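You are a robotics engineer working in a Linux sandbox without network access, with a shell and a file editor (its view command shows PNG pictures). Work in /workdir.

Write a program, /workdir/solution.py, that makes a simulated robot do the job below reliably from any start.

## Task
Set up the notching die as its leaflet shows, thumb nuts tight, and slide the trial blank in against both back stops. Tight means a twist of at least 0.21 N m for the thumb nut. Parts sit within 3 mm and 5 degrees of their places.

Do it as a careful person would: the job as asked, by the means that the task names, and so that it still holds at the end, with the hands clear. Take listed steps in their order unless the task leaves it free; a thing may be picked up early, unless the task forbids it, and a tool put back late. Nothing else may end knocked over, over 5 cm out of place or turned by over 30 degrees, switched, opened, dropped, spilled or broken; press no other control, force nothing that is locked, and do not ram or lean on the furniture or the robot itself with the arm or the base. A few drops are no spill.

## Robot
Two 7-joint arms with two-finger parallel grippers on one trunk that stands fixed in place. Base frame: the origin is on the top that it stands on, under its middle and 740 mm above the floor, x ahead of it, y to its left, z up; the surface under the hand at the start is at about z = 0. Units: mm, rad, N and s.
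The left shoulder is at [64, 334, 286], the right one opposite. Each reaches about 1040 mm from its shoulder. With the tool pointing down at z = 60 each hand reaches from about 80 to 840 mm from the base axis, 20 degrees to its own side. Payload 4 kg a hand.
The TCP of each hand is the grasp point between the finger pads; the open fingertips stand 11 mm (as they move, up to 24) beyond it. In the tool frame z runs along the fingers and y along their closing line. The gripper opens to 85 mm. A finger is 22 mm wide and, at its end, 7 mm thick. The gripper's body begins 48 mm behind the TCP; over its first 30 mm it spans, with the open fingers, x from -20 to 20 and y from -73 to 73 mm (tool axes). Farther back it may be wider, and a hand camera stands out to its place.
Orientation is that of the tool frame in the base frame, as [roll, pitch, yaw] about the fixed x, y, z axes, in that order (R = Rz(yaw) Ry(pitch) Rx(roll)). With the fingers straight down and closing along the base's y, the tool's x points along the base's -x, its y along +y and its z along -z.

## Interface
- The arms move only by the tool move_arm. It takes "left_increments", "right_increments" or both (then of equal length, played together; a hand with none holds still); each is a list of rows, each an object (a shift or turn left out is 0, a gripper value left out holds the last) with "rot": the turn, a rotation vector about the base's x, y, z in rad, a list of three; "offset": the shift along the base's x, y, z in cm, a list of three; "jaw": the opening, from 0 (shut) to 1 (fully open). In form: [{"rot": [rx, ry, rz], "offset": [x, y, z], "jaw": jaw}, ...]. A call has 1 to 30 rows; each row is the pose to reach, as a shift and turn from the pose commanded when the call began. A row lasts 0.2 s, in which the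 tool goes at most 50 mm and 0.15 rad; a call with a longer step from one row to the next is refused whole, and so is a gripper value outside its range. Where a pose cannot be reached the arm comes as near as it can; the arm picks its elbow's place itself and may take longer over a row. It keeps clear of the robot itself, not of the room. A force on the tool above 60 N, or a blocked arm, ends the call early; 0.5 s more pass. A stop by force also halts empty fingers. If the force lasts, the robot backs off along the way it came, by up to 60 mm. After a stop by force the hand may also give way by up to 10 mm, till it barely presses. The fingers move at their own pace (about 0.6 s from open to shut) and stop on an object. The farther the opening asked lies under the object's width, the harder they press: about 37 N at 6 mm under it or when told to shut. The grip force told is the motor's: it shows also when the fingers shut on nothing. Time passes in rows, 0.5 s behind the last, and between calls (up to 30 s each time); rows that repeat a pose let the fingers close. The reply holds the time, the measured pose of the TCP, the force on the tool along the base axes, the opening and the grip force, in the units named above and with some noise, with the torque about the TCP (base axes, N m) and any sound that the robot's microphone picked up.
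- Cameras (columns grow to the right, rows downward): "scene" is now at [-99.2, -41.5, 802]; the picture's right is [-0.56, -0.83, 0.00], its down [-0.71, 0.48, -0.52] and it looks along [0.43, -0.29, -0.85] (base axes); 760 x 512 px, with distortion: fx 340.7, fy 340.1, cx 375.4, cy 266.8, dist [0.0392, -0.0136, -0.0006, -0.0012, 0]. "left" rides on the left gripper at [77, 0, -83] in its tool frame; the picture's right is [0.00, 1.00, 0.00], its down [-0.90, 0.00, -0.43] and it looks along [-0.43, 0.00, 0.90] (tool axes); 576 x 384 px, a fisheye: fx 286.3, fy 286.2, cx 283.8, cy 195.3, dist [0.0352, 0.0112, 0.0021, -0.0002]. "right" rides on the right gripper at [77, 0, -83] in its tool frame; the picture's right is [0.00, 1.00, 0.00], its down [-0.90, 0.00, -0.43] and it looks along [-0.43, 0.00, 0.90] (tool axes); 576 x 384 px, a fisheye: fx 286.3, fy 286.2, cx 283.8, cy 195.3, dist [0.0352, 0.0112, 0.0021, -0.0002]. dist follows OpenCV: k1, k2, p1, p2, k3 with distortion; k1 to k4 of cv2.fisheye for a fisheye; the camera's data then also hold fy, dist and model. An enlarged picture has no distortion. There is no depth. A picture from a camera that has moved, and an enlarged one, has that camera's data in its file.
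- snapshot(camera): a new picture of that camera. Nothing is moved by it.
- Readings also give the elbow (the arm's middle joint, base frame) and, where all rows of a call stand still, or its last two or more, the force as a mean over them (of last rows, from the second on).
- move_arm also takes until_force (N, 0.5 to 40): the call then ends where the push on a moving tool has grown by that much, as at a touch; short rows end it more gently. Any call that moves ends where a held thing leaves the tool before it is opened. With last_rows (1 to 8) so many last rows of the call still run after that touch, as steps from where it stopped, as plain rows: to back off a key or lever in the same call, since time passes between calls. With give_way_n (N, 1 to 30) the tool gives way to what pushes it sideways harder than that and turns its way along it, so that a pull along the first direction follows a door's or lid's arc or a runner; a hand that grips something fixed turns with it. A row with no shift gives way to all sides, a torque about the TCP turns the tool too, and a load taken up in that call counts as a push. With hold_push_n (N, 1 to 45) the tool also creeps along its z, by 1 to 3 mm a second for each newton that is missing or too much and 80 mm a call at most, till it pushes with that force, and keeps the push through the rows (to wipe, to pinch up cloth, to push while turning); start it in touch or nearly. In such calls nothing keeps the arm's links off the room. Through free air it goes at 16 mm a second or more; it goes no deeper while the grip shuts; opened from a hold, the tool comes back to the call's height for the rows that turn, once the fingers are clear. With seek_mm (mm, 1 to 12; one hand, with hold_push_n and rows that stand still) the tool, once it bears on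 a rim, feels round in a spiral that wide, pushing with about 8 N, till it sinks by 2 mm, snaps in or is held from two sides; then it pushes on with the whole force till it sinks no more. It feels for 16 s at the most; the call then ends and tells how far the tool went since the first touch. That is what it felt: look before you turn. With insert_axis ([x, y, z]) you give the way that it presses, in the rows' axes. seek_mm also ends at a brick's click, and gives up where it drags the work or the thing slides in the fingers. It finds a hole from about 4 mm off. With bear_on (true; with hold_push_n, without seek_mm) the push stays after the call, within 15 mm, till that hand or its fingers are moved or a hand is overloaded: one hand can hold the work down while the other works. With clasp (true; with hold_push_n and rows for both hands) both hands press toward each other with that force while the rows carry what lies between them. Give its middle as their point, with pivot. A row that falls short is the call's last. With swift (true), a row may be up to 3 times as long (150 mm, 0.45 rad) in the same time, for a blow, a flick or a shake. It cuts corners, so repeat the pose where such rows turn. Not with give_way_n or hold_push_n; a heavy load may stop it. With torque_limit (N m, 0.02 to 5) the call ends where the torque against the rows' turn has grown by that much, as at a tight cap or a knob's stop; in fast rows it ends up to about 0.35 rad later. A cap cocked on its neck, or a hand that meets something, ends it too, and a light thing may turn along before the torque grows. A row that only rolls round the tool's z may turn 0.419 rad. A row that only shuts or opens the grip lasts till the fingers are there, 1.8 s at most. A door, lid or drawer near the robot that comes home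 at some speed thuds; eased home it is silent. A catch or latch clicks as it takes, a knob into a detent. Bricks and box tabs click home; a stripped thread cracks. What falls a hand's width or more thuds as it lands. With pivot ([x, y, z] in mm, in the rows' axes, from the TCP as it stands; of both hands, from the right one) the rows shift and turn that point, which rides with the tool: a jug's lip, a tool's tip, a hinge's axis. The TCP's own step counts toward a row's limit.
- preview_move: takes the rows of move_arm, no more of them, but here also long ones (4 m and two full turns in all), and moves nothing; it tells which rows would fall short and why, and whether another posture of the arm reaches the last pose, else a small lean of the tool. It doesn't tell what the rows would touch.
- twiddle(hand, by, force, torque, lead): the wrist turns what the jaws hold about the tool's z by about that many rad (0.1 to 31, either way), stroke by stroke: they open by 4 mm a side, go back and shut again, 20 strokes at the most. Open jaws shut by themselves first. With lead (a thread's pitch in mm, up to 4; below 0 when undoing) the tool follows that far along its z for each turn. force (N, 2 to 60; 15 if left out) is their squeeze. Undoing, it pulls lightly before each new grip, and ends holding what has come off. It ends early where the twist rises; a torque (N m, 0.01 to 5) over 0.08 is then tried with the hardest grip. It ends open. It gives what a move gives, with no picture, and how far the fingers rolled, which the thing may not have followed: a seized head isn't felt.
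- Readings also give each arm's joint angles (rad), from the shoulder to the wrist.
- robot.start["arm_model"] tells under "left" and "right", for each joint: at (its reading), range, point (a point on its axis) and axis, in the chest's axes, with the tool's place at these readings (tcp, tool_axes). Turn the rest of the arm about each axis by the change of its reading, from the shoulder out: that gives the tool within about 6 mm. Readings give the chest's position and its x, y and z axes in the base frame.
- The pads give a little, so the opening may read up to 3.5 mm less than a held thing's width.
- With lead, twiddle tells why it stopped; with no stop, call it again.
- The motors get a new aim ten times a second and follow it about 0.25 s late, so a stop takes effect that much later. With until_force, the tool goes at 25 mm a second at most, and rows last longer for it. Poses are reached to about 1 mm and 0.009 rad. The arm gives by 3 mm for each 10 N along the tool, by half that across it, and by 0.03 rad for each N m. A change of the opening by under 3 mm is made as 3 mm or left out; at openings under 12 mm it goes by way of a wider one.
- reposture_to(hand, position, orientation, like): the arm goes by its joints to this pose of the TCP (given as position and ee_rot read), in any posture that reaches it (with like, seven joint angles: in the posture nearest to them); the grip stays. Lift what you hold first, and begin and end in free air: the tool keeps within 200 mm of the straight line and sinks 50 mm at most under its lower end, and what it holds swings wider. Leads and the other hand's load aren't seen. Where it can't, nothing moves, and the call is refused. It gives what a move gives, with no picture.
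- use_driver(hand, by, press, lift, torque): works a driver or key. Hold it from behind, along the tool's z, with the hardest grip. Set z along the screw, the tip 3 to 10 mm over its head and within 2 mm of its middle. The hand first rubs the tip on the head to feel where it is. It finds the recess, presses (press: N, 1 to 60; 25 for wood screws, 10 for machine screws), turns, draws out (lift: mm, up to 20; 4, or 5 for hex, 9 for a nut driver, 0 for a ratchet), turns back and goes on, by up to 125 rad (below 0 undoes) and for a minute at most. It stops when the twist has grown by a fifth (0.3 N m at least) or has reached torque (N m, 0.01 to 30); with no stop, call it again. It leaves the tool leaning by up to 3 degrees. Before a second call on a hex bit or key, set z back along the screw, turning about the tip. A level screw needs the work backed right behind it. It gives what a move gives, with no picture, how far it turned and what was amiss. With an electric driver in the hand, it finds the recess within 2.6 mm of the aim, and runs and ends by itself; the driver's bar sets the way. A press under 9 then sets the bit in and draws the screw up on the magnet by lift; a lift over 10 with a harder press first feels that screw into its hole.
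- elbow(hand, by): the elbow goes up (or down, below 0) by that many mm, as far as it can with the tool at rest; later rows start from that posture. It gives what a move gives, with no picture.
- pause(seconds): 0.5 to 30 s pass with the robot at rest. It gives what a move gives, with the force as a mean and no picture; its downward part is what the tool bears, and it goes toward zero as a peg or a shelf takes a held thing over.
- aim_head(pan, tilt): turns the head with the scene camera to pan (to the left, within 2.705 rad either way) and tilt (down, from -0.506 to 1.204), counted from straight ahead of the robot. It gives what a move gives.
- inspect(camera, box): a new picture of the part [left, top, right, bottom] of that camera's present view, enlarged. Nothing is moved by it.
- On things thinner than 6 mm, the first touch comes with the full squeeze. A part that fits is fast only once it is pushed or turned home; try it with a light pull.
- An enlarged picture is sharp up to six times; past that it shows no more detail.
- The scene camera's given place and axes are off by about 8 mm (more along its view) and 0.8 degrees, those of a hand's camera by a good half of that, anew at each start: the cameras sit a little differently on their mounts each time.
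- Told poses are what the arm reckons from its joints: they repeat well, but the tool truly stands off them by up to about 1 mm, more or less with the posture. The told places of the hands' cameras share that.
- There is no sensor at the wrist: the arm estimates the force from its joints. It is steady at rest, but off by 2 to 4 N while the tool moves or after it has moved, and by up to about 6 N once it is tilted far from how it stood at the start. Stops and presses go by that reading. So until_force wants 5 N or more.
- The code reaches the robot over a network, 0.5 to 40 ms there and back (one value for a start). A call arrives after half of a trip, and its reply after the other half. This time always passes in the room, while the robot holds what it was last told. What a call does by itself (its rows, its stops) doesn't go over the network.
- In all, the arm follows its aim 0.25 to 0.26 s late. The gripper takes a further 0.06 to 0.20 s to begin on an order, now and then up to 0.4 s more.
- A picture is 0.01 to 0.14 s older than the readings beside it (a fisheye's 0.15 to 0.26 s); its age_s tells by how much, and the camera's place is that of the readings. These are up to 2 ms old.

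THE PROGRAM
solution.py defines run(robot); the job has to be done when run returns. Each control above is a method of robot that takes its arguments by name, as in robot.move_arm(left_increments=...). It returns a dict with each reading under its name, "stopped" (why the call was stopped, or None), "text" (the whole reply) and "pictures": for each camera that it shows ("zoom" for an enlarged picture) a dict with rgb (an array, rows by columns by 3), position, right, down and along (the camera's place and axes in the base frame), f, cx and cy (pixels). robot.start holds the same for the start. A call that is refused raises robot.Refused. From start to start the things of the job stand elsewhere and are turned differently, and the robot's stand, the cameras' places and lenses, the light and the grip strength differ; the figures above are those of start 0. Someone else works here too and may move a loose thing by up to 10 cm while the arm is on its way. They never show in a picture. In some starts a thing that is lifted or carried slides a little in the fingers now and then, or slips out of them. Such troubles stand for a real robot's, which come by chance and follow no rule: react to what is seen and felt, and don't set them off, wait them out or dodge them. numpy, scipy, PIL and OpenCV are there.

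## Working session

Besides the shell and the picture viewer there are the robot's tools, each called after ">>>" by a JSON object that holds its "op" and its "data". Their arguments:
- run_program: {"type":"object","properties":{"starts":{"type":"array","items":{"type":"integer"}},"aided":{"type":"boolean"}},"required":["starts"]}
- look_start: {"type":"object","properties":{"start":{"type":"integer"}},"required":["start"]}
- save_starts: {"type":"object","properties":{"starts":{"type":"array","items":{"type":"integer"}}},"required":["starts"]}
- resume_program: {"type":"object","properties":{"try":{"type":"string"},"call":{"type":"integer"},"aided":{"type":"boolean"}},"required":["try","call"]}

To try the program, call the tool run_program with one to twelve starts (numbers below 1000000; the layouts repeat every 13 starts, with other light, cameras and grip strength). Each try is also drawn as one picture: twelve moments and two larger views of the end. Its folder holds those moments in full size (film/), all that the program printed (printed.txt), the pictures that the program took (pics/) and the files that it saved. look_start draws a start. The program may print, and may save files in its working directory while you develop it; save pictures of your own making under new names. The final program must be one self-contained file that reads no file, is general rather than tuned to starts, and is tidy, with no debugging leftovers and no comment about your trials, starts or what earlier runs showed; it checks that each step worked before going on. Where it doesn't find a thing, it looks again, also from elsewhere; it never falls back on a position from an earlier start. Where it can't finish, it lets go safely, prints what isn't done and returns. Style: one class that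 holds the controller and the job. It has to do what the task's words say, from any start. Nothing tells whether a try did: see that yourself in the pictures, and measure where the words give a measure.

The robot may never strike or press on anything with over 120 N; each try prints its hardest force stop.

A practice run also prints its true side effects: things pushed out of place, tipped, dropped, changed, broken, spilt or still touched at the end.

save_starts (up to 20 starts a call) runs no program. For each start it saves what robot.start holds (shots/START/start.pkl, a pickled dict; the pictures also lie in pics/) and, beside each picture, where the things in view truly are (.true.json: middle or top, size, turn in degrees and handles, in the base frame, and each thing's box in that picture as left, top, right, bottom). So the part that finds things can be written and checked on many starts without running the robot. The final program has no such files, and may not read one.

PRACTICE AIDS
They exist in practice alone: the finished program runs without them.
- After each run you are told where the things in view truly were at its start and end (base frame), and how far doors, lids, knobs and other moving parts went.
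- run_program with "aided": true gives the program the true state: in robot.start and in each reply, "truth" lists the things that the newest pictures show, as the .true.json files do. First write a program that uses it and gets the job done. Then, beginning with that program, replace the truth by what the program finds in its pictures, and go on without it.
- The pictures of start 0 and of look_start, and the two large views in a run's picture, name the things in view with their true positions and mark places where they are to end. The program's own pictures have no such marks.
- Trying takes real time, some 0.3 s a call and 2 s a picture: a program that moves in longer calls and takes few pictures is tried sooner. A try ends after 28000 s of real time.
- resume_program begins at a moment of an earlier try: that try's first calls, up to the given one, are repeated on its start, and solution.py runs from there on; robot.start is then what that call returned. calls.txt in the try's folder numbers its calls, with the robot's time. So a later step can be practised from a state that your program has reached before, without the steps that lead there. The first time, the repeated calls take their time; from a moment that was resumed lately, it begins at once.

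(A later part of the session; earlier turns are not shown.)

```bash
cd /workdir && cat dev/p1_geo.py && cat dev/base.py
```

```text
"""Sets up the notching die as its leaflet shows and slides the trial blank in.

Lengths are in mm, angles in rad, poses are 4 x 4 matrices in the base frame. The die's own
frame lies on the bench midway between the two studs, with x towards the back stops.
"""
from functools import lru_cache
from itertools import product
from types import SimpleNamespace

import cv2
import numpy as np
from scipy.sparse.csgraph import dijkstra
from scipy.spatial import ConvexHull
from scipy.spatial.transform import Rotation

# ---------------------------------------------------------------------------- rigid motions

X, Y, Z = np.eye(3)


def turn(axis, angle=1.0):
    pose = np.eye(4)
    pose[:3, :3] = cv2.Rodrigues(np.asarray(axis, float) * angle)[0]
    return pose


def shift(x=0.0, y=0.0, z=0.0):
    pose = np.eye(4)
    pose[:3, 3] = x, y, z
    return pose


def inverse(pose):
    return np.linalg.inv(pose)


def moved(pose, points):
    return np.asarray(points) @ pose[:3, :3].T + pose[:3, 3]


def nudge(vector):
    """The pose for a shift and a rotation vector, given as six numbers."""
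    return shift(*vector[:3]) @ turn(vector[3:])


def difference(start, end):
    """Shift and rotation vector, in base axes, that lead from one pose to another."""
    spin = Rotation.from_matrix(end[:3, :3] @ start[:3, :3].T).as_rotvec()
    return np.r_[end[:3, 3] - start[:3, 3], spin]


def advanced(pose, vector):
    """The pose after a shift and a turn about its own origin, both in base axes."""
    result = turn(vector[3:]) @ pose
    result[:3, 3] = pose[:3, 3] + vector[:3]
    return result


def apart(one, other):
    """Distance and angle between two poses."""
    vector = difference(one, other)
    return np.linalg.norm(vector[:3]), np.linalg.norm(vector[3:])


def heading(vector):
    return np.arctan2(vector[1], vector[0])


def wrap(angle):
    return (angle + np.pi) % (2 * np.pi) - np.pi


DOWN = turn(Y, np.pi)

# ---------------------------------------------------------------------------- shapes


def solid(corners):
    """A convex body: its corners and its bounding planes, whose normals point outwards."""
    corners = np.asarray(corners, float)
    planes = np.unique(ConvexHull(corners).equations.round(6), axis=0)
    middle = corners.mean(0)
    return SimpleNamespace(corners=corners, planes=planes, middle=middle,
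                           reach=np.linalg.norm(corners - middle, axis=1).max())


def placed(bodies, pose):
    back = inverse(pose)
    return [SimpleNamespace(corners=moved(pose, body.corners), planes=body.planes @ back,
                            middle=moved(pose, body.middle), reach=body.reach) for body in bodies]


def prism(outline, low, high):
    return solid([(x, y, z) for x, y in outline for z in (low, high)])


def rectangle(x0, x1, y0, y1):
    return [(x0, y0), (x1, y0), (x1, y1), (x0, y1)]


def circle(x, y, radius, count=16):
    angles = np.arange(count) * 2 * np.pi / count
    return np.c_[x + radius * np.cos(angles), y + radius * np.sin(angles)]


def bevelled(x, y, dx, dy):
    """A rectangle of half sizes x and y with its corners cut by dx and dy."""
    half = [(x - dx, -y), (x, dy - y), (x, y - dy), (x - dx, y)]
    return half + [(-a, -b) for a, b in half]


def line(start, end, step):
    """Points along an edge, each followed by the edge's direction."""
    start, end = np.asarray(start, float), np.asarray(end, float)
    length = np.linalg.norm(end - start)
    count = max(1, round(length / step))
    points = start + np.outer((np.arange(count) + 0.5) / count, end - start)
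    return np.c_[points, np.tile((end - start) / length, (count, 1))]


def loop(outline, z, step=3.0):
    ring = [(x, y, z) for x, y in outline]
    return np.vstack([line(a, b, step) for a, b in zip(ring, ring[1:] + ring[:1])])


def rim(x, y, radius, z, count=16):
    spokes = circle(0, 0, 1, count)
    return np.c_[circle(x, y, radius, count), np.full(count, z),
                 -spokes[:, 1], spokes[:, 0], np.zeros(count)]


def shape(bodies, edges, barrels=()):
    """Bodies, sharp edges and upright cylinders (x, y, radius, low, high) of a thing."""
    corners = np.vstack([body.corners for body in bodies])
    return SimpleNamespace(bodies=bodies, edges=np.vstack(edges), barrels=barrels,
                           middle=(corners.min(0) + corners.max(0)) / 2,
                           size=corners.max(0) - corners.min(0))


def slab(outline, height, holes, step=3.0):
    """A flat part with its origin in the middle of its underside."""
    edges = [loop(outline, height - 0.4, step), loop(outline, 0.3, 2 * step)]
    return shape([prism(outline, 0, height)], edges + holes)


SHOE_TOP, PLATE_TOP, PIN_TOP, STUD_TOP = 50.0, 64.0, 84.0, 98.0
PIN_X, PIN_Y, STOP_X, STOP_Y = 57.0, 106.5, 67.0, 40.0
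SHANK = 12.5


def die_shape():
    bodies = [prism(rectangle(-40, 90, -45, 45), 30, SHOE_TOP - 1),
              prism(rectangle(-33.5, 84.5, -70, 70), SHOE_TOP, PLATE_TOP),
              prism(rectangle(-41, -33, -70, 70), SHOE_TOP, PLATE_TOP - 3)]
    edges = [loop(rectangle(-33.5, 84.5, -70, 70), PLATE_TOP - 0.2, 5),
             loop([(-85, 45), (-85, 143), (90, 143), (90, -143), (-85, -143), (-85, -45),
                   (-40, -45), (-40, 45)], SHOE_TOP - 2, 6)]
    barrels = []
    for side in (1, -1):
        bodies.append(prism(rectangle(-85, 90, 45 * side, 143 * side), 30, SHOE_TOP - 1))
        edges.append(rim(STOP_X, STOP_Y * side, 4.65, PLATE_TOP))
        for x, radius, tip, top in ((-PIN_X, 4, 2.4, PIN_TOP), (PIN_X, 4, 2.4, PIN_TOP),
                                    (0, 3.7, 3, STUD_TOP)):
            bodies.append(solid([(*p, z) for r, z in ((radius, SHOE_TOP), (radius, top - 4), (tip, top))
                                 for p in circle(x, PIN_Y * side, r, 8)]))
            edges.append(rim(x, PIN_Y * side, tip, top, 12))
            barrels.append((x, PIN_Y * side, radius, SHOE_TOP + 4, PIN_TOP - 5))
    return shape(bodies, edges, barrels)


SHAPES = {
    "die": die_shape(),
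    "insert": slab(bevelled(24, 15, 1, 1), 14, [rim(11.5, 0, 4.75, 13.8, 20),
                                                loop(rectangle(-9.3, 2.5, -4.4, 4.4), 13.8, 1.5)], 2),
    "gauge": slab(bevelled(74, 13, 9, 5), 8, [rim(-PIN_X, 0, 4.7, 7.8), rim(0, 0, 5.1, 7.8),
                                              rim(PIN_X, 0, 4.7, 7.8)]),
    "stripper": slab(bevelled(68, 23, 3, 3), 10, [rim(-PIN_X, 10, 4.6, 9.8, 24), rim(0, 10, 4.8, 9.8, 24),
                                                  rim(PIN_X, 10, 4.6, 9.8, 24)]),
    "nut": shape([prism(circle(0, 0, 13.6, 24), 0, 15)],
                 [rim(0, 0, 13.6, 15, 48), rim(0, 0, 13.6, 0, 36), rim(0, 0, 4.35, 15, 24)],
                 [(0, 0, 13.9, 1, 14)]),
    "stop": shape([prism(circle(0, 0, 4), 0, SHANK), prism(circle(0, 0, 7), SHANK, 29)],
                  [rim(0, 0, 6.7, 28.6, 32), rim(0, 0, 6.7, SHANK + 0.3, 24), rim(0, 0, 3.6, 0.3, 16)],
                  [(0, 0, 4, 1.5, SHANK - 0.5), (0, 0, 7, SHANK + 1.5, 27.5)]),
    "blank": shape([prism(rectangle(-60, 60, -92.5, 92.5), 0, 1)],
                   [loop(rectangle(-60, 60, -92.5, 92.5), 0.7, 4)]),
    "stand": shape([prism(rectangle(-40, 40, -70, 70), 0, 40)],
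                   [loop(rectangle(-40, 40, -70, 70), 40, 4)]),
}

# ---------------------------------------------------------------------------- the robot

HANDS = ("left", "right")
UPPER_ARM, FOREARM, WRIST = 420.8, 314.4, 309.5
SIGNS = {"left": np.array([-1, 1, 1, 1, 1, 1, 1]), "right": np.array([1, 1, -1, 1, -1, 1, -1])}
LIMITS = np.array([3.054, 2.199, 3.054, 2.53, 3.054, 2.042, 3.054])
CAMERA = shift(77, 0, -83) @ turn(Y, -0.4447) @ turn(Z, np.pi / 2)
OPEN = 85.0
TRUNK = [((0, 0, 0), (0, 0, 20), 58), ((35, 0, 125), (-60, 0, 110), 40),
         ((0, 0, 60), (-125, 0, 760), 30), ((-150, 0, 800), (-150, 0, 860), 110)]


def forward(shoulder, joints):
    """Elbow, wrist and tool pose of an arm."""
    q = joints
    upper = shift(*shoulder) @ turn(Z, q[0]) @ turn(Y, q[1]) @ turn(Z, q[2]) @ shift(z=UPPER_ARM)
    fore = upper @ turn(Y, q[3]) @ shift(z=FOREARM)
    tool = fore @ turn(Z, q[4]) @ turn(Y, q[5]) @ turn(Z, q[6] + np.pi) @ shift(z=WRIST)
    return upper[:3, 3], fore[:3, 3], tool


def ball_joint(pose):
    """The two sets of angles about z, y and z that make up a rotation."""
    lean = np.arccos(np.clip(pose[2, 2], -1, 1))
    if lean < 1e-4:
        return [np.array([heading(pose[:3, 0]), 0, 0])]
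    first, last = heading(pose[:3, 2]), np.arctan2(pose[2, 1], -pose[2, 0])
    return [np.array([first, lean, last]), wrap(np.array([first + np.pi, -lean, last + np.pi]))]


def postures(shoulder, tool, swivel=0.0):
    """Joint angles that reach a tool pose with the elbow swung that far from the top."""
    reach = tool[:3, 3] - WRIST * tool[:3, 2] - shoulder
    span = np.linalg.norm(reach)
    if not 200 < span < UPPER_ARM + FOREARM - 8:
        return []
    bend = np.arccos((span ** 2 - UPPER_ARM ** 2 - FOREARM ** 2) / (2 * UPPER_ARM * FOREARM))
    lead = np.arctan2(FOREARM * np.sin(bend), UPPER_ARM + FOREARM * np.cos(bend))
    upper = turn(Z, heading(reach)) @ turn(Y, np.arccos(reach[2] / span)) @ turn(Z, swivel) @ turn(Y, -lead)
    wrists = ball_joint((upper @ turn(Y, bend)).T @ tool @ turn(Z, np.pi))
    found = [np.r_[arm, bend, wrist] for arm in ball_joint(upper) for wrist in wrists]
    return sorted((q for q in found if (abs(q) < LIMITS - 0.07).all()),
                  key=lambda q: abs(q[2]) + abs(q[4]))


def fingertip(opening):
    """How far the fingertips stand beyond the TCP."""
    return np.sqrt(57.5 ** 2 - (opening / 2 - 5.7) ** 2) - 33


@lru_cache(maxsize=None)
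def gripper(opening):
    """The gripper in the tool frame: its bodies, points on their faces, and both pads."""
    def bar(start, end, thickness, width):
        along = np.subtract(end, start)
        frame = shift(0, *start) @ turn(X, -np.arctan2(*along))
        return frame, (-width, width), (-thickness, thickness), (-4, np.linalg.norm(along) + 4), 8

    pad, tip = opening / 2, fingertip(opening)
    swing = 0.699 - np.arcsin((pad - 5.7) / 57.5)
    knuckle = np.array([30.6 + 31.7 * np.cos(swing - 0.12), -83.5 + 31.7 * np.sin(swing - 0.12)])
    inner, outer = np.array([pad + 7.5, tip - 44]), np.array([pad + 24.5, tip - 51])
    boxes = []
    for side in (1, -1):
        mirror = np.array([side, 1])
        boxes += [(np.eye(4), (-11, 11), (side * pad, side * (pad + 7)), (tip - 38, tip), 5.5),
                  (np.eye(4), (-9, 9), (side * (pad + 7), side * (pad + 13)), (tip - 44, tip - 6), 6),
                  bar(inner * mirror, outer * mirror, 7, 13.5),
                  bar(outer * mirror, knuckle * mirror, 7, 14),
                  bar(inner * mirror, np.array([13.2, -77.5]) * mirror, 6, 19.5)]
    boxes += [(np.eye(4), (-20, 20), (-24, 24), (-70, -48), 12),
              (np.eye(4), (-22, 22), (-44, 44), (-100, -68), 15),
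              (np.eye(4), (-56, -30), (-19, 19), (-124, -88), 13),
              (np.eye(4), (64, 99), (-14, 14), (-118, -80), 12),
              (np.eye(4), (38, 80), (-46, 46), (-182, -140), 15)]
    bodies, points = [], []
    for frame, *spans, step in boxes:
        ticks = [np.linspace(a, b, int(np.ceil(abs(b - a) / step)) + 1) for a, b in spans]
        grid = np.array(list(product(*ticks)))
        on_face = np.any([np.isin(grid[:, k], spans[k]) for k in range(3)], axis=0)
        points.append(moved(frame, grid[on_face]))
        bodies.append(solid(moved(frame, list(product(*spans)))))
    return SimpleNamespace(bodies=bodies[:-2], points=np.vstack(points))


def segment_distance(points, start, end):
    start, along = np.asarray(start, float), np.subtract(end, start)
    share = np.clip((points - start) @ along / (along @ along), 0, 1)
    return np.linalg.norm(points - start - np.outer(share, along), axis=1)


def hidden(points, eye, bodies, grow):
    """Which points the bodies, grown by a margin, hide from an eye."""
    result = np.zeros(len(points), bool)
    for body in bodies:
        here = points @ body.planes[:, :3].T + body.planes[:, 3] - grow
        there = body.planes[:, :3] @ eye + body.planes[:, 3] - grow
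        crossing = here / np.where(abs(here - there) < 1e-9, 1e-9, here - there)
        enter = np.where(here > 0, np.where(there < 0, crossing, 2), 0).max(1)
        leave = np.where((here <= 0) & (there > 0), crossing, 1).min(1)
        result |= enter < leave
    return result

import numpy as np, time, json, pickle
from scipy.spatial.transform import Rotation as Rot
def down(yaw=0.0,tilt=0.0):
    return Rot.from_euler('z',yaw).as_matrix()@Rot.from_euler('y',tilt).as_matrix()@np.diag([-1.,1,-1])
class B:
    def __init__(s,robot):
        s.robot=robot; s.r=robot.start; s.log=[]; s.verbose=False
    def pose(s,h):
        return np.array(s.r[h+'_position']),Rot.from_euler('xyz',s.r[h+'_ee_rot']).as_matrix()
    def call(s,name,**kw):
        r=getattr(s.robot,name)(**kw)
        if 'left_position' in r: s.r=r
        return r
    def rel(s,h,d=(0,0,0),w=(0,0,0),jaw=None,step=40,astep=0.13,hold=0,**kw):
        d=np.array(d,float); w=np.array(w,float)
        n=max(1,int(np.ceil(max(np.linalg.norm(d)/step,np.linalg.norm(w)/astep))))
        rows=[{'offset':list(d*min(i,n)/n/10),'rot':list(w*min(i,n)/n)} for i in range(1,n+1+hold)]
        if jaw is not None:
            for x in rows: x['jaw']=jaw
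        return s.call('move_arm',**{h+'_increments':rows},**kw)
    def go(s,h,p,R,**kw):
        p0,R0=s.pose(h)
        r=s.rel(h,np.array(p)-p0,Rot.from_matrix(R@R0.T).as_rotvec(),**kw)
        p1,R1=s.pose(h)
        if s.verbose: print('go',h,np.round(p,1),'err',np.round(p1-p,2),np.round(Rot.from_matrix(R1@R.T).as_rotvec(),4),r['stopped'],s.r[h+'_joint angles'],s.r[h+'_contact_force'])
        return r
    def cam(s,h):
        p,R=s.pose(h)
        return p+R@[77,0,-83],R@np.array([[0,1,0],[-.9027,0,-.4302],[-.4302,0,.9027]]).T
    def pix(s,h,X):
        c,R=s.cam(h); d=R.T@(np.array(X)-c); k=s.robot.start['pictures'][h]
        th=np.arctan2(np.hypot(d[0],d[1]),d[2]); t2=th*th; D=k['dist']
        r=th*(1+D[0]*t2+D[1]*t2**2+D[2]*t2**3+D[3]*t2**4)/np.hypot(d[0],d[1])
        return k['cx']+k['f']*r*d[0],k['cy']+k['fy']*r*d[1],np.linalg.norm(d)
    def zoom(s,h,X,half):
        u,v,d=s.pix(h,X); w=286*half/d
        h2=min(w*2/3,v,384-v); w=min(w,u,576-u); box=[int(u-w),int(v-h2),int(u+w),int(v+h2)]
        try:
            z=s.robot.inspect(camera=h,box=box)
        except s.robot.Refused as e:
            print('refused',box,e); return
        pic=z['pictures']['zoom']
        s.log.append(dict(kind='zoom',hand=h,pic=pic,state={k:v for k,v in s.r.items() if k!='pictures'},truth=z.get('truth'),box=box,X=X))
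        return pic
    def snap(s,h):
        z=s.robot.snapshot(camera=h); pic=z['pictures'][h]
        s.log.append(dict(kind='snap',hand=h,pic=pic,state={k:v for k,v in s.r.items() if k!='pictures'},truth=z.get('truth')))
        return pic
    def save(s):
        pickle.dump(s.log,open('log.pkl','wb'))
```

```bash
cd /workdir && cat dev/sheet.py dev/vis0.py dev/vis1.py dev/e3.py dev/e2.py && python3 - <<'E'
import pickle,json,numpy as np
for n in (0,13,26,1,14,27):
    s=pickle.load(open(f'shots/{n}/start.pkl','rb'))
    print(n,s['left_position'],s['right_position'],s['head pan, tilt'],s['chest position'],s['arm_model']['left']['joints'][0] if 'joints' in s['arm_model']['left'] else list(s['arm_model']['left'].keys()))
    for c in ('left','right','scene'):
        p=s['pictures'][c]; print('  ',c,{k:(np.round(v,3).tolist() if not isinstance(v,str) else v) for k,v in p.items() if k!='rgb'})
E
ls shots/0 shots/0/pics
```

```text
import pickle, numpy as np, json
from PIL import Image
for k in range(0,13,4):
    W=Image.new('RGB',(1520,1024))
    for i in range(4):
        if k+i>12: break
        d=pickle.load(open(f'shots/{k+i}/start.pkl','rb'))
        W.paste(Image.fromarray(d['pictures']['scene']['rgb']),((i%2)*760,(i//2)*512))
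    W.save(f'dev/sheet{k}.png')
for s in range(13):
    d=pickle.load(open(f'shots/{s}/start.pkl','rb'))
    print('---',s,d['left_position'],d['right_position'],d['head pan, tilt'],d['chest position'],d['pictures']['scene']['position'])
    seen={}
    for c in ['scene','left','right']:
        for t in json.load(open(f'shots/{s}/pics/000_{c}.true.json'))['things']:
            seen[(t['name'],tuple(t.get('centre',t.get('top',[]))))]=t
    for k in sorted(seen):
        t=dict(seen[k]); t.pop('box',None)
        print('  ',t['name'],t.get('centre'),t['yaw'], t['size'] if s<2 or t['name'] not in ('die insert','back stop','side gauge','stripper bar','thumb nut','trial blank') else '', {a:b for a,b in t.items() if a not in('name','centre','yaw','size','tilt','foot_top_z')} or '')
import numpy as np, pickle, cv2
from scipy.spatial.transform import Rotation as Rot
from scipy.ndimage import map_coordinates, gaussian_filter
from scipy.optimize import least_squares
def camof(e,m=np.zeros(6)):
    p=e['pic']; h=e['hand']
    R=np.stack([p['right'],p['down'],p['along']],1); C=np.array(p['position'])
    u,_,vt=np.linalg.svd(R); R=u@vt
    if h!='scene':
        T=Rot.from_euler('xyz',e['state'][h+'_ee_rot']).as_matrix()
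        C=C+T@m[:3]; R=T@Rot.from_rotvec(m[3:]).as_matrix()@T.T@R
    return dict(C=C,R=R,f=p['f'],cx=p['cx'],cy=p['cy'])
def proj(c,X):
    d=(X-c['C'])@c['R']
    return np.stack([c['cx']+c['f']*d[...,0]/d[...,2],c['cy']+c['f']*d[...,1]/d[...,2]],-1)
def ray(c,uv):
    d=c['R']@np.array([(uv[0]-c['cx'])/c['f'],(uv[1]-c['cy'])/c['f'],1]); return d/np.linalg.norm(d)
def tri(cs,uvs):
    A=np.zeros((3,3)); b=np.zeros(3)
    for c,uv in zip(cs,uvs):
        d=ray(c,uv); M=np.eye(3)-np.outer(d,d); A+=M; b+=M@c['C']
    return np.linalg.solve(A,b)
import numpy as np, pickle, cv2
from scipy.spatial.transform import Rotation as Rot
from scipy.ndimage import map_coordinates, gaussian_filter
from scipy.optimize import least_squares
def camof(e,m=np.zeros(6)):
    p=e['pic']
    R=np.stack([p['right'],p['down'],p['along']],1); C=np.array(p['position'])
    u,_,vt=np.linalg.svd(R); R=u@vt
    return dict(C=C+R@m[:3],R=R@Rot.from_rotvec(m[3:]).as_matrix(),f=p['f'],cx=p['cx'],cy=p['cy'])
def proj(c,X):
    d=(X-c['C'])@c['R']
    return np.stack([c['cx']+c['f']*d[...,0]/d[...,2],c['cy']+c['f']*d[...,1]/d[...,2]],-1)
def seg(a,b,n=12,pad=.08):
    a=np.array(a,float);b=np.array(b,float); t=np.linspace(pad,1-pad,n)[:,None]
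    return a+(b-a)*t, np.tile((b-a)/np.linalg.norm(b-a),(n,1))
def circ(c,r,n=20):
    a=np.arange(n)*2*np.pi/n
    return np.array(c)+r*np.stack([np.cos(a),np.sin(a),0*a],1), np.stack([-np.sin(a),np.cos(a),0*a],1)
def sil(c,r,z0,z1,eye,n=6):
    d=np.array(eye[:2])-c; D=np.linalg.norm(d); a0=np.arctan2(d[1],d[0]); da=np.arccos(min(1,r/D))
    out=[]
    for a in (a0+da,a0-da):
        q=np.array(c)+r*np.array([np.cos(a),np.sin(a)]); out.append(seg([*q,z0],[*q,z1],n))
    return out
def prep(rgb):
    return gaussian_filter(np.log(rgb.astype(np.float32)+12),(0.7,0.7,0))
def search(im,uv,nrm,rad):
    s=np.arange(-rad-1,rad+1.01,0.5); tg=np.stack([-nrm[:,1],nrm[:,0]],1)
    prof=0
    for k in (-1.5,0,1.5):
        q=uv[:,None]+s[None,:,None]*nrm[:,None]+k*tg[:,None]
        prof=prof+cv2.remap(im,q[...,0].astype(np.float32),q[...,1].astype(np.float32),cv2.INTER_LINEAR,borderMode=cv2.BORDER_REPLICATE)/3
    g=np.linalg.norm(prof[:,2:]-prof[:,:-2],axis=2); s=s[1:-1]
    w=g*np.exp(-0.5*(s/rad)**2*2); w[:,0]=0; w[:,-1]=0
    peak=np.zeros_like(w,bool); peak[:,1:-1]=(g[:,1:-1]>=g[:,2:])&(g[:,1:-1]>=g[:,:-2])
    i=np.clip(np.argmax(w*peak,1),1,len(s)-2); r=np.arange(len(i))
    a,b,c=g[r,i-1],g[r,i],g[r,i+1]
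    off=s[i]+0.5*np.clip(0.5*(a-c)/np.minimum(a-2*b+c,-1e-9),-.5,.5)
    ok=peak[r,i]&(b>0.03)&(uv>3).all(1)&(uv[:,0]<im.shape[1]-4)&(uv[:,1]<im.shape[0]-4)
    return off,ok,b
def Rz(a): return Rot.from_euler('z',a).as_matrix()
def fit(L,par,free,model,rads,draw=None,sig=0.5):
    ims=[prep(e['pic']['rgb']) for e in L]
    def pts(par,e):
        m=np.array([par.get(e['hand'][0]+'m%d'%i,0) for i in range(6)])*[1,1,1,.01,.01,.01]
        c=camof(e,m); R=Rz(par['yaw']/100); t=np.array([par['x'],par['y'],par.get('z',0)])
        E=model(par,R.T@(c['C']-t))
        P=np.concatenate([a for a,b in E])@R.T+t; T=np.concatenate([b for a,b in E])@R.T
        uv=proj(c,P); d=proj(c,P+0.1*T)-uv; d/=np.linalg.norm(d,axis=1)[:,None]
        return uv,np.stack([-d[:,1],d[:,0]],1)
    for rad in rads:
        obs=[]
        for e,im in zip(L,ims):
            uv,n=pts(par,e); off,ok,g=search(im,uv,n,rad); obs.append((uv+n*off[:,None],n,ok))
        def res(x):
            p=dict(par); p.update(zip(free,x))
            return np.concatenate([((pts(p,e)[0]-q)*n).sum(1)[ok] for e,(q,n,ok) in zip(L,obs)]+[0.05*(x-x0)])
        x0=np.array([par.get(k,0) for k in free],float)
        r=least_squares(res,x0,loss='cauchy',f_scale=max(sig,rad/5),max_nfev=8)
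        par.update(zip(free,r.x))
    print('median res',np.median(abs(r.fun)),len(r.fun)); print({k:round(float(par[k]),2) for k in free})
    if draw:
        out=[]
        for e in L:
            im=cv2.resize(e['pic']['rgb'],None,fx=2,fy=2,interpolation=cv2.INTER_CUBIC); im=(255*(im/255.)**.7).astype(np.uint8)
            for u in pts(par,e)[0]:
                if np.abs(u).max()<2000: cv2.circle(im,(int(round(u[0]*2+.5)),int(round(u[1]*2+.5))),1,(255,0,255),-1)
            out.append(im)
        for i,im in enumerate(out): cv2.imwrite(f'{draw}{i}.png',im[...,::-1])
    return par
def run(robot):
    b=B(robot)
    def repo(h,T,sw=0,k=0):
        qs=postures(h,T,[sw])
        if not qs: print('no ik'); return
        q=qs[k]; t=b.r['clock']
        try: r=b.call('reposture_to',hand=h,position=list(T[:3,3]),orientation=list(Rotation.from_matrix(T[:3,:3]).as_euler('xyz')),like=list(q*SIGNS[h]))
        except robot.Refused as e: print('refused',e); return
        p,R=b.pose(h)
        print('repo',h,np.round(q*SIGNS[h],2),'->',r[h+'_joint angles'],'err',np.round(p-T[:3,3],1),np.round(Rot.from_matrix(R@T[:3,:3].T).as_rotvec(),3),'dt',round(r['clock']-t,1),r['stopped'],'|',r['text'][:80].split('clock')[0])
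    def prev(h,d,jaw=None):
        r=robot.preview_move(**{h+'_increments':[{'offset':list(np.array(d)/10.)}]})
        print('preview',h,d,{k:v for k,v in r.items() if k not in('pictures','truth')})
    D=lambda x,y,z,yaw=np.pi,tilt=0: shift(x,y,z)@turn(Z,yaw)@turn(Y,tilt)@DOWN
    repo('left',D(250,650,350,np.pi+1))
    repo('right',D(430,-100,200,0.9,1.1))
    b.snap('right')
    repo('right',D(200,-450,200,-1.9,1.1))
    b.snap('right')
    repo('right',D(400,-300,200),0.6)
    repo('right',D(400,-300,200),-0.6)
    b.rel('right',[0,0,-50],hold=10); print(b.r['right_joint angles'])
    repo('right',D(400,-300,200),0)
    prev('right',[-300,0,-100])
    prev('right',[-400,300,-100])
    prev('right',[0,0,-100])
    repo('right',D(300,200,200,np.pi))
    prev('right',[-240,130,-100])
    repo('right',D(300,200,200,np.pi/2))
    prev('right',[-240,130,-100])
    # nut
    repo('right',D(276,-72,100,np.pi))
    b.rel('right',jaw=0.5,hold=3)
    b.go('right',[276,-72,27],down(np.pi))
    r=b.rel('right',jaw=0); print(r['text'])
    b.go('right',[276,-72,160],down(np.pi))
    b.go('right',[331.2,63.8,140],down(np.pi),hold=2)
    b.go('right',[331.2,63.8,135],down(np.pi),hold=2)
    b.zoom('right',[331,64,105],60)
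    r=b.rel('right',[0,0,-20],step=1,until_force=6); print(r['text'])
    b.zoom('right',[331,64,105],60)
    for i in range(4):
        r=b.call('twiddle',hand='right',by=31,force=15,torque=0.3,lead=1.25); print(r['text'].split('left_position')[0],r['right_position'],r['right_ee_rot'],r['right_contact_force'],r['right_moment'],r['right_opening'],r['stopped'],r['text'].split('head pan')[-1])
        b.zoom('right',[331,64,95],60)
    b.save()
def run(robot):
    b=B(robot)
    b.go('right',[330,-330,300],down())
    C=np.array([350,150,55.])
    for yaw,tilt,p in [(0,0,[330,150,230]),(0,-0.6,[260,150,150]),(-1.57,0,[350,190,230]),(-1.57,-0.6,[350,290,150]),(-3.1,0,[370,150,230]),(-4.7,0,[350,110,230])]:
        b.go('left',[350,150,250],b.pose('left')[1])
        b.go('left',[350,150,250],down(yaw,tilt))
        b.go('left',p,down(yaw,tilt),hold=3)
        b.snap('left')
        b.zoom('left',C,160)
        b.zoom('left',C+[0,105,0],90)
        b.zoom('left',C+[0,-105,0],90)
    b.go('left',[350,150,250],down(-2.2),hold=2)
    b.go('left',[350,150,250],down(0),hold=2)
    for X,half in [([423,421,5],100),([566,535,4],110),([253,426,40],140),([182,56,5],100),([159,205,7],45),([276,-72,8],35),([173,-43,15],35),([291,-165,9],60)]:
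        X=np.array(X,float)
        h='left' if X[1]>400 else 'right'
        if X[1]==56: b.go('left',[380,400,250],down())
        for tilt,dx in ((0,10),(-0.45,-40)):
            p=np.array([max(X[0]+dx,150),X[1],140. if half>50 else 90])
            if X[1]==426: p[2]=200
            b.go(h,p,down(0,tilt),hold=3)
            b.zoom(h,X,half)
    b.go('right',[400,-100,250],down())
    # look back at the trunk and at the other hand
    b.go('right',[400,-100,250],down(3.1))
    b.go('right',[350,-100,300],down(3.1,-0.9))
    b.snap('right')
    b.zoom('right',[0,0,200],400)
    b.zoom('right',[0,0,50],200)
    b.go('right',[400,-100,250],down(1.57))
    b.go('right',[380,50,250],down(1.57,-1.1))
    b.zoom('right',[380,400,330],170)
    b.rel('left',jaw=0.0,hold=5)
    b.zoom('right',[380,400,330],170)
    b.go('left',[380,400,250],down(-1.57))
    b.zoom('right',[380,400,330],170)
    b.zoom('right',[380,400,280],90)
    b.rel('left',jaw=0.45,hold=5)
    b.zoom('right',[380,400,280],90)
    b.rel('left',jaw=1,hold=5)
    b.zoom('right',[380,400,280],90)
    b.save()
0 [457.4, -53.2, 389.0] [61.7, -676.5, 348.6] [-0.599, 1.023] [-0.1, -0.0, 285.8] ['at', 'range', 'point', 'axis', 'slides', 'tcp', 'tool_axes']
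   left {'position': [380.8, -52.9, 471.4], 'right': [-0.002, 1.0, 0.001], 'down': [0.903, 0.002, 0.43], 'along': [0.43, 0.002, -0.903], 'f': 286.3, 'cx': 283.8, 'cy': 195.3, 'fy': 286.2, 'dist': [0.035, 0.011, 0.002, -0.0], 'model': 'fisheye', 'age_s': 0.206}
   right {'position': [-15.2, -677.0, 431.8], 'right': [0.0, 1.0, -0.001], 'down': [0.903, 0.0, 0.429], 'along': [0.429, -0.001, -0.903], 'f': 286.3, 'cx': 283.8, 'cy': 195.3, 'fy': 286.2, 'dist': [0.035, 0.011, 0.002, -0.0], 'model': 'fisheye', 'age_s': 0.166}
   scene {'position': [-99.2, -41.5, 802.0], 'right': [-0.563, -0.827, 0.0], 'down': [-0.706, 0.48, -0.52], 'along': [0.43, -0.293, -0.854], 'f': 340.7, 'cx': 375.4, 'cy': 266.8, 'fy': 340.1, 'dist': [0.039, -0.014, -0.001, -0.001, 0.0], 'model': 'radial', 'age_s': 0.138}
13 [452.9, -76.5, 334.7] [62.8, -676.4, 327.4] [-0.593, 0.991] [-0.3, 0.1, 285.8] ['at', 'range', 'point', 'axis', 'slides', 'tcp', 'tool_axes']
   left {'position': [376.6, -76.8, 417.4], 'right': [0.0, 1.0, 0.0], 'down': [0.903, -0.0, 0.429], 'along': [0.429, 0.0, -0.903], 'f': 286.3, 'cx': 283.8, 'cy': 195.3, 'fy': 286.2, 'dist': [0.035, 0.011, 0.002, -0.0], 'model': 'fisheye', 'age_s': 0.201}
   right {'position': [-14.7, -676.4, 410.6], 'right': [0.0, 1.0, 0.003], 'down': [0.903, -0.002, 0.43], 'along': [0.43, 0.003, -0.903], 'f': 286.3, 'cx': 283.8, 'cy': 195.3, 'fy': 286.2, 'dist': [0.035, 0.011, 0.002, -0.0], 'model': 'fisheye', 'age_s': 0.242}
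   scene {'position': [-97.0, -42.4, 804.5], 'right': [-0.559, -0.829, 0.0], 'down': [-0.694, 0.468, -0.548], 'along': [0.454, -0.306, -0.837], 'f': 383.5, 'cx': 375.4, 'cy': 266.8, 'fy': 382.8, 'dist': [0.039, -0.014, -0.001, -0.001, 0.0], 'model': 'radial', 'age_s': 0.026}
26 [458.6, -31.9, 362.9] [62.5, -676.5, 380.1] [-0.661, 0.942] [0.2, -0.0, 285.9] ['at', 'range', 'point', 'axis', 'slides', 'tcp', 'tool_axes']
   left {'position': [381.3, -31.7, 445.8], 'right': [0.002, 1.0, 0.0], 'down': [0.902, -0.002, 0.431], 'along': [0.431, -0.001, -0.902], 'f': 286.3, 'cx': 283.8, 'cy': 195.3, 'fy': 286.2, 'dist': [0.035, 0.011, 0.002, -0.0], 'model': 'fisheye', 'age_s': 0.237}
   right {'position': [-14.1, -676.7, 463.3], 'right': [0.002, 1.0, 0.0], 'down': [0.903, -0.002, 0.43], 'along': [0.43, -0.001, -0.903], 'f': 286.3, 'cx': 283.8, 'cy': 195.3, 'fy': 286.2, 'dist': [0.035, 0.011, 0.002, -0.0], 'model': 'fisheye', 'age_s': 0.236}
   scene {'position': [-97.4, -48.8, 808.2], 'right': [-0.614, -0.789, 0.0], 'down': [-0.639, 0.497, -0.587], 'along': [0.464, -0.361, -0.809], 'f': 376.9, 'cx': 375.4, 'cy': 266.8, 'fy': 376.2, 'dist': [0.039, -0.014, -0.001, -0.001, 0.0], 'model': 'radial', 'age_s': 0.096}
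1 [411.8, 472.7, 370.2] [375.8, 13.1, 302.7] [0.106, 1.197] [-0.0, 0.1, 285.7] ['at', 'range', 'point', 'axis', 'slides', 'tcp', 'tool_axes']
   left {'position': [335.4, 473.3, 452.9], 'right': [-0.001, 1.0, -0.0], 'down': [0.902, 0.001, 0.431], 'along': [0.431, 0.0, -0.902], 'f': 286.3, 'cx': 283.8, 'cy': 195.3, 'fy': 286.2, 'dist': [0.035, 0.011, 0.002, -0.0], 'model': 'fisheye', 'age_s': 0.182}
   right {'position': [298.6, 12.8, 385.8], 'right': [-0.001, 1.0, -0.001], 'down': [0.903, 0.001, 0.43], 'along': [0.43, -0.0, -0.903], 'f': 286.3, 'cx': 283.8, 'cy': 195.3, 'fy': 286.2, 'dist': [0.035, 0.011, 0.002, -0.0], 'model': 'fisheye', 'age_s': 0.171}
   scene {'position': [-100.4, 6.5, 790.4], 'right': [0.107, -0.994, 0.0], 'down': [-0.926, -0.1, -0.365], 'along': [0.363, 0.039, -0.931], 'f': 382.1, 'cx': 375.4, 'cy': 266.8, 'fy': 381.4, 'dist': [0.039, -0.014, -0.001, -0.001, 0.0], 'model': 'radial', 'age_s': 0.043}
14 [443.5, 549.7, 365.9] [374.7, 32.5, 298.6] [0.414, 1.131] [0.1, 0.1, 285.7] ['at', 'range', 'point', 'axis', 'slides', 'tcp', 'tool_axes']
   left {'position': [366.3, 550.1, 448.9], 'right': [-0.002, 1.0, -0.0], 'down': [0.902, 0.002, 0.431], 'along': [0.431, 0.001, -0.902], 'f': 286.3, 'cx': 283.8, 'cy': 195.3, 'fy': 286.2, 'dist': [0.035, 0.011, 0.002, -0.0], 'model': 'fisheye', 'age_s': 0.171}
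   right {'position': [297.9, 31.8, 382.1], 'right': [-0.002, 1.0, 0.0], 'down': [0.902, 0.001, 0.431], 'along': [0.431, 0.001, -0.902], 'f': 286.3, 'cx': 283.8, 'cy': 195.3, 'fy': 286.2, 'dist': [0.035, 0.011, 0.002, -0.0], 'model': 'fisheye', 'age_s': 0.162}
   scene {'position': [-100.2, 26.3, 794.5], 'right': [0.403, -0.915, 0.0], 'down': [-0.828, -0.364, -0.426], 'along': [0.39, 0.172, -0.905], 'f': 342.5, 'cx': 375.4, 'cy': 266.8, 'fy': 341.9, 'dist': [0.039, -0.014, -0.001, -0.001, 0.0], 'model': 'radial', 'age_s': 0.048}
27 [474.7, 409.5, 286.0] [375.5, 22.1, 282.8] [0.36, 1.138] [-0.1, -0.1, 285.8] ['at', 'range', 'point', 'axis', 'slides', 'tcp', 'tool_axes']
   left {'position': [397.5, 410.4, 368.8], 'right': [-0.002, 1.0, 0.001], 'down': [0.903, 0.001, 0.43], 'along': [0.43, 0.002, -0.903], 'f': 286.3, 'cx': 283.8, 'cy': 195.3, 'fy': 286.2, 'dist': [0.035, 0.011, 0.002, -0.0], 'model': 'fisheye', 'age_s': 0.211}
   right {'position': [299.1, 21.3, 366.1], 'right': [-0.003, 1.0, 0.002], 'down': [0.903, 0.001, 0.429], 'along': [0.429, 0.003, -0.903], 'f': 286.3, 'cx': 283.8, 'cy': 195.3, 'fy': 286.2, 'dist': [0.035, 0.011, 0.002, -0.0], 'model': 'fisheye', 'age_s': 0.168}
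   scene {'position': [-99.3, 22.8, 794.1], 'right': [0.353, -0.936, 0.0], 'down': [-0.849, -0.32, -0.42], 'along': [0.393, 0.148, -0.907], 'f': 326.4, 'cx': 375.4, 'cy': 266.8, 'fy': 325.8, 'dist': [0.039, -0.014, -0.001, -0.001, 0.0], 'model': 'radial', 'age_s': 0.032}
shots/0:
pics
start.pkl

shots/0/pics:
000_left.json
000_left.png
000_left.true.json
000_right.json
000_right.png
000_right.true.json
000_scene.json
000_scene.png
000_scene.true.json
```

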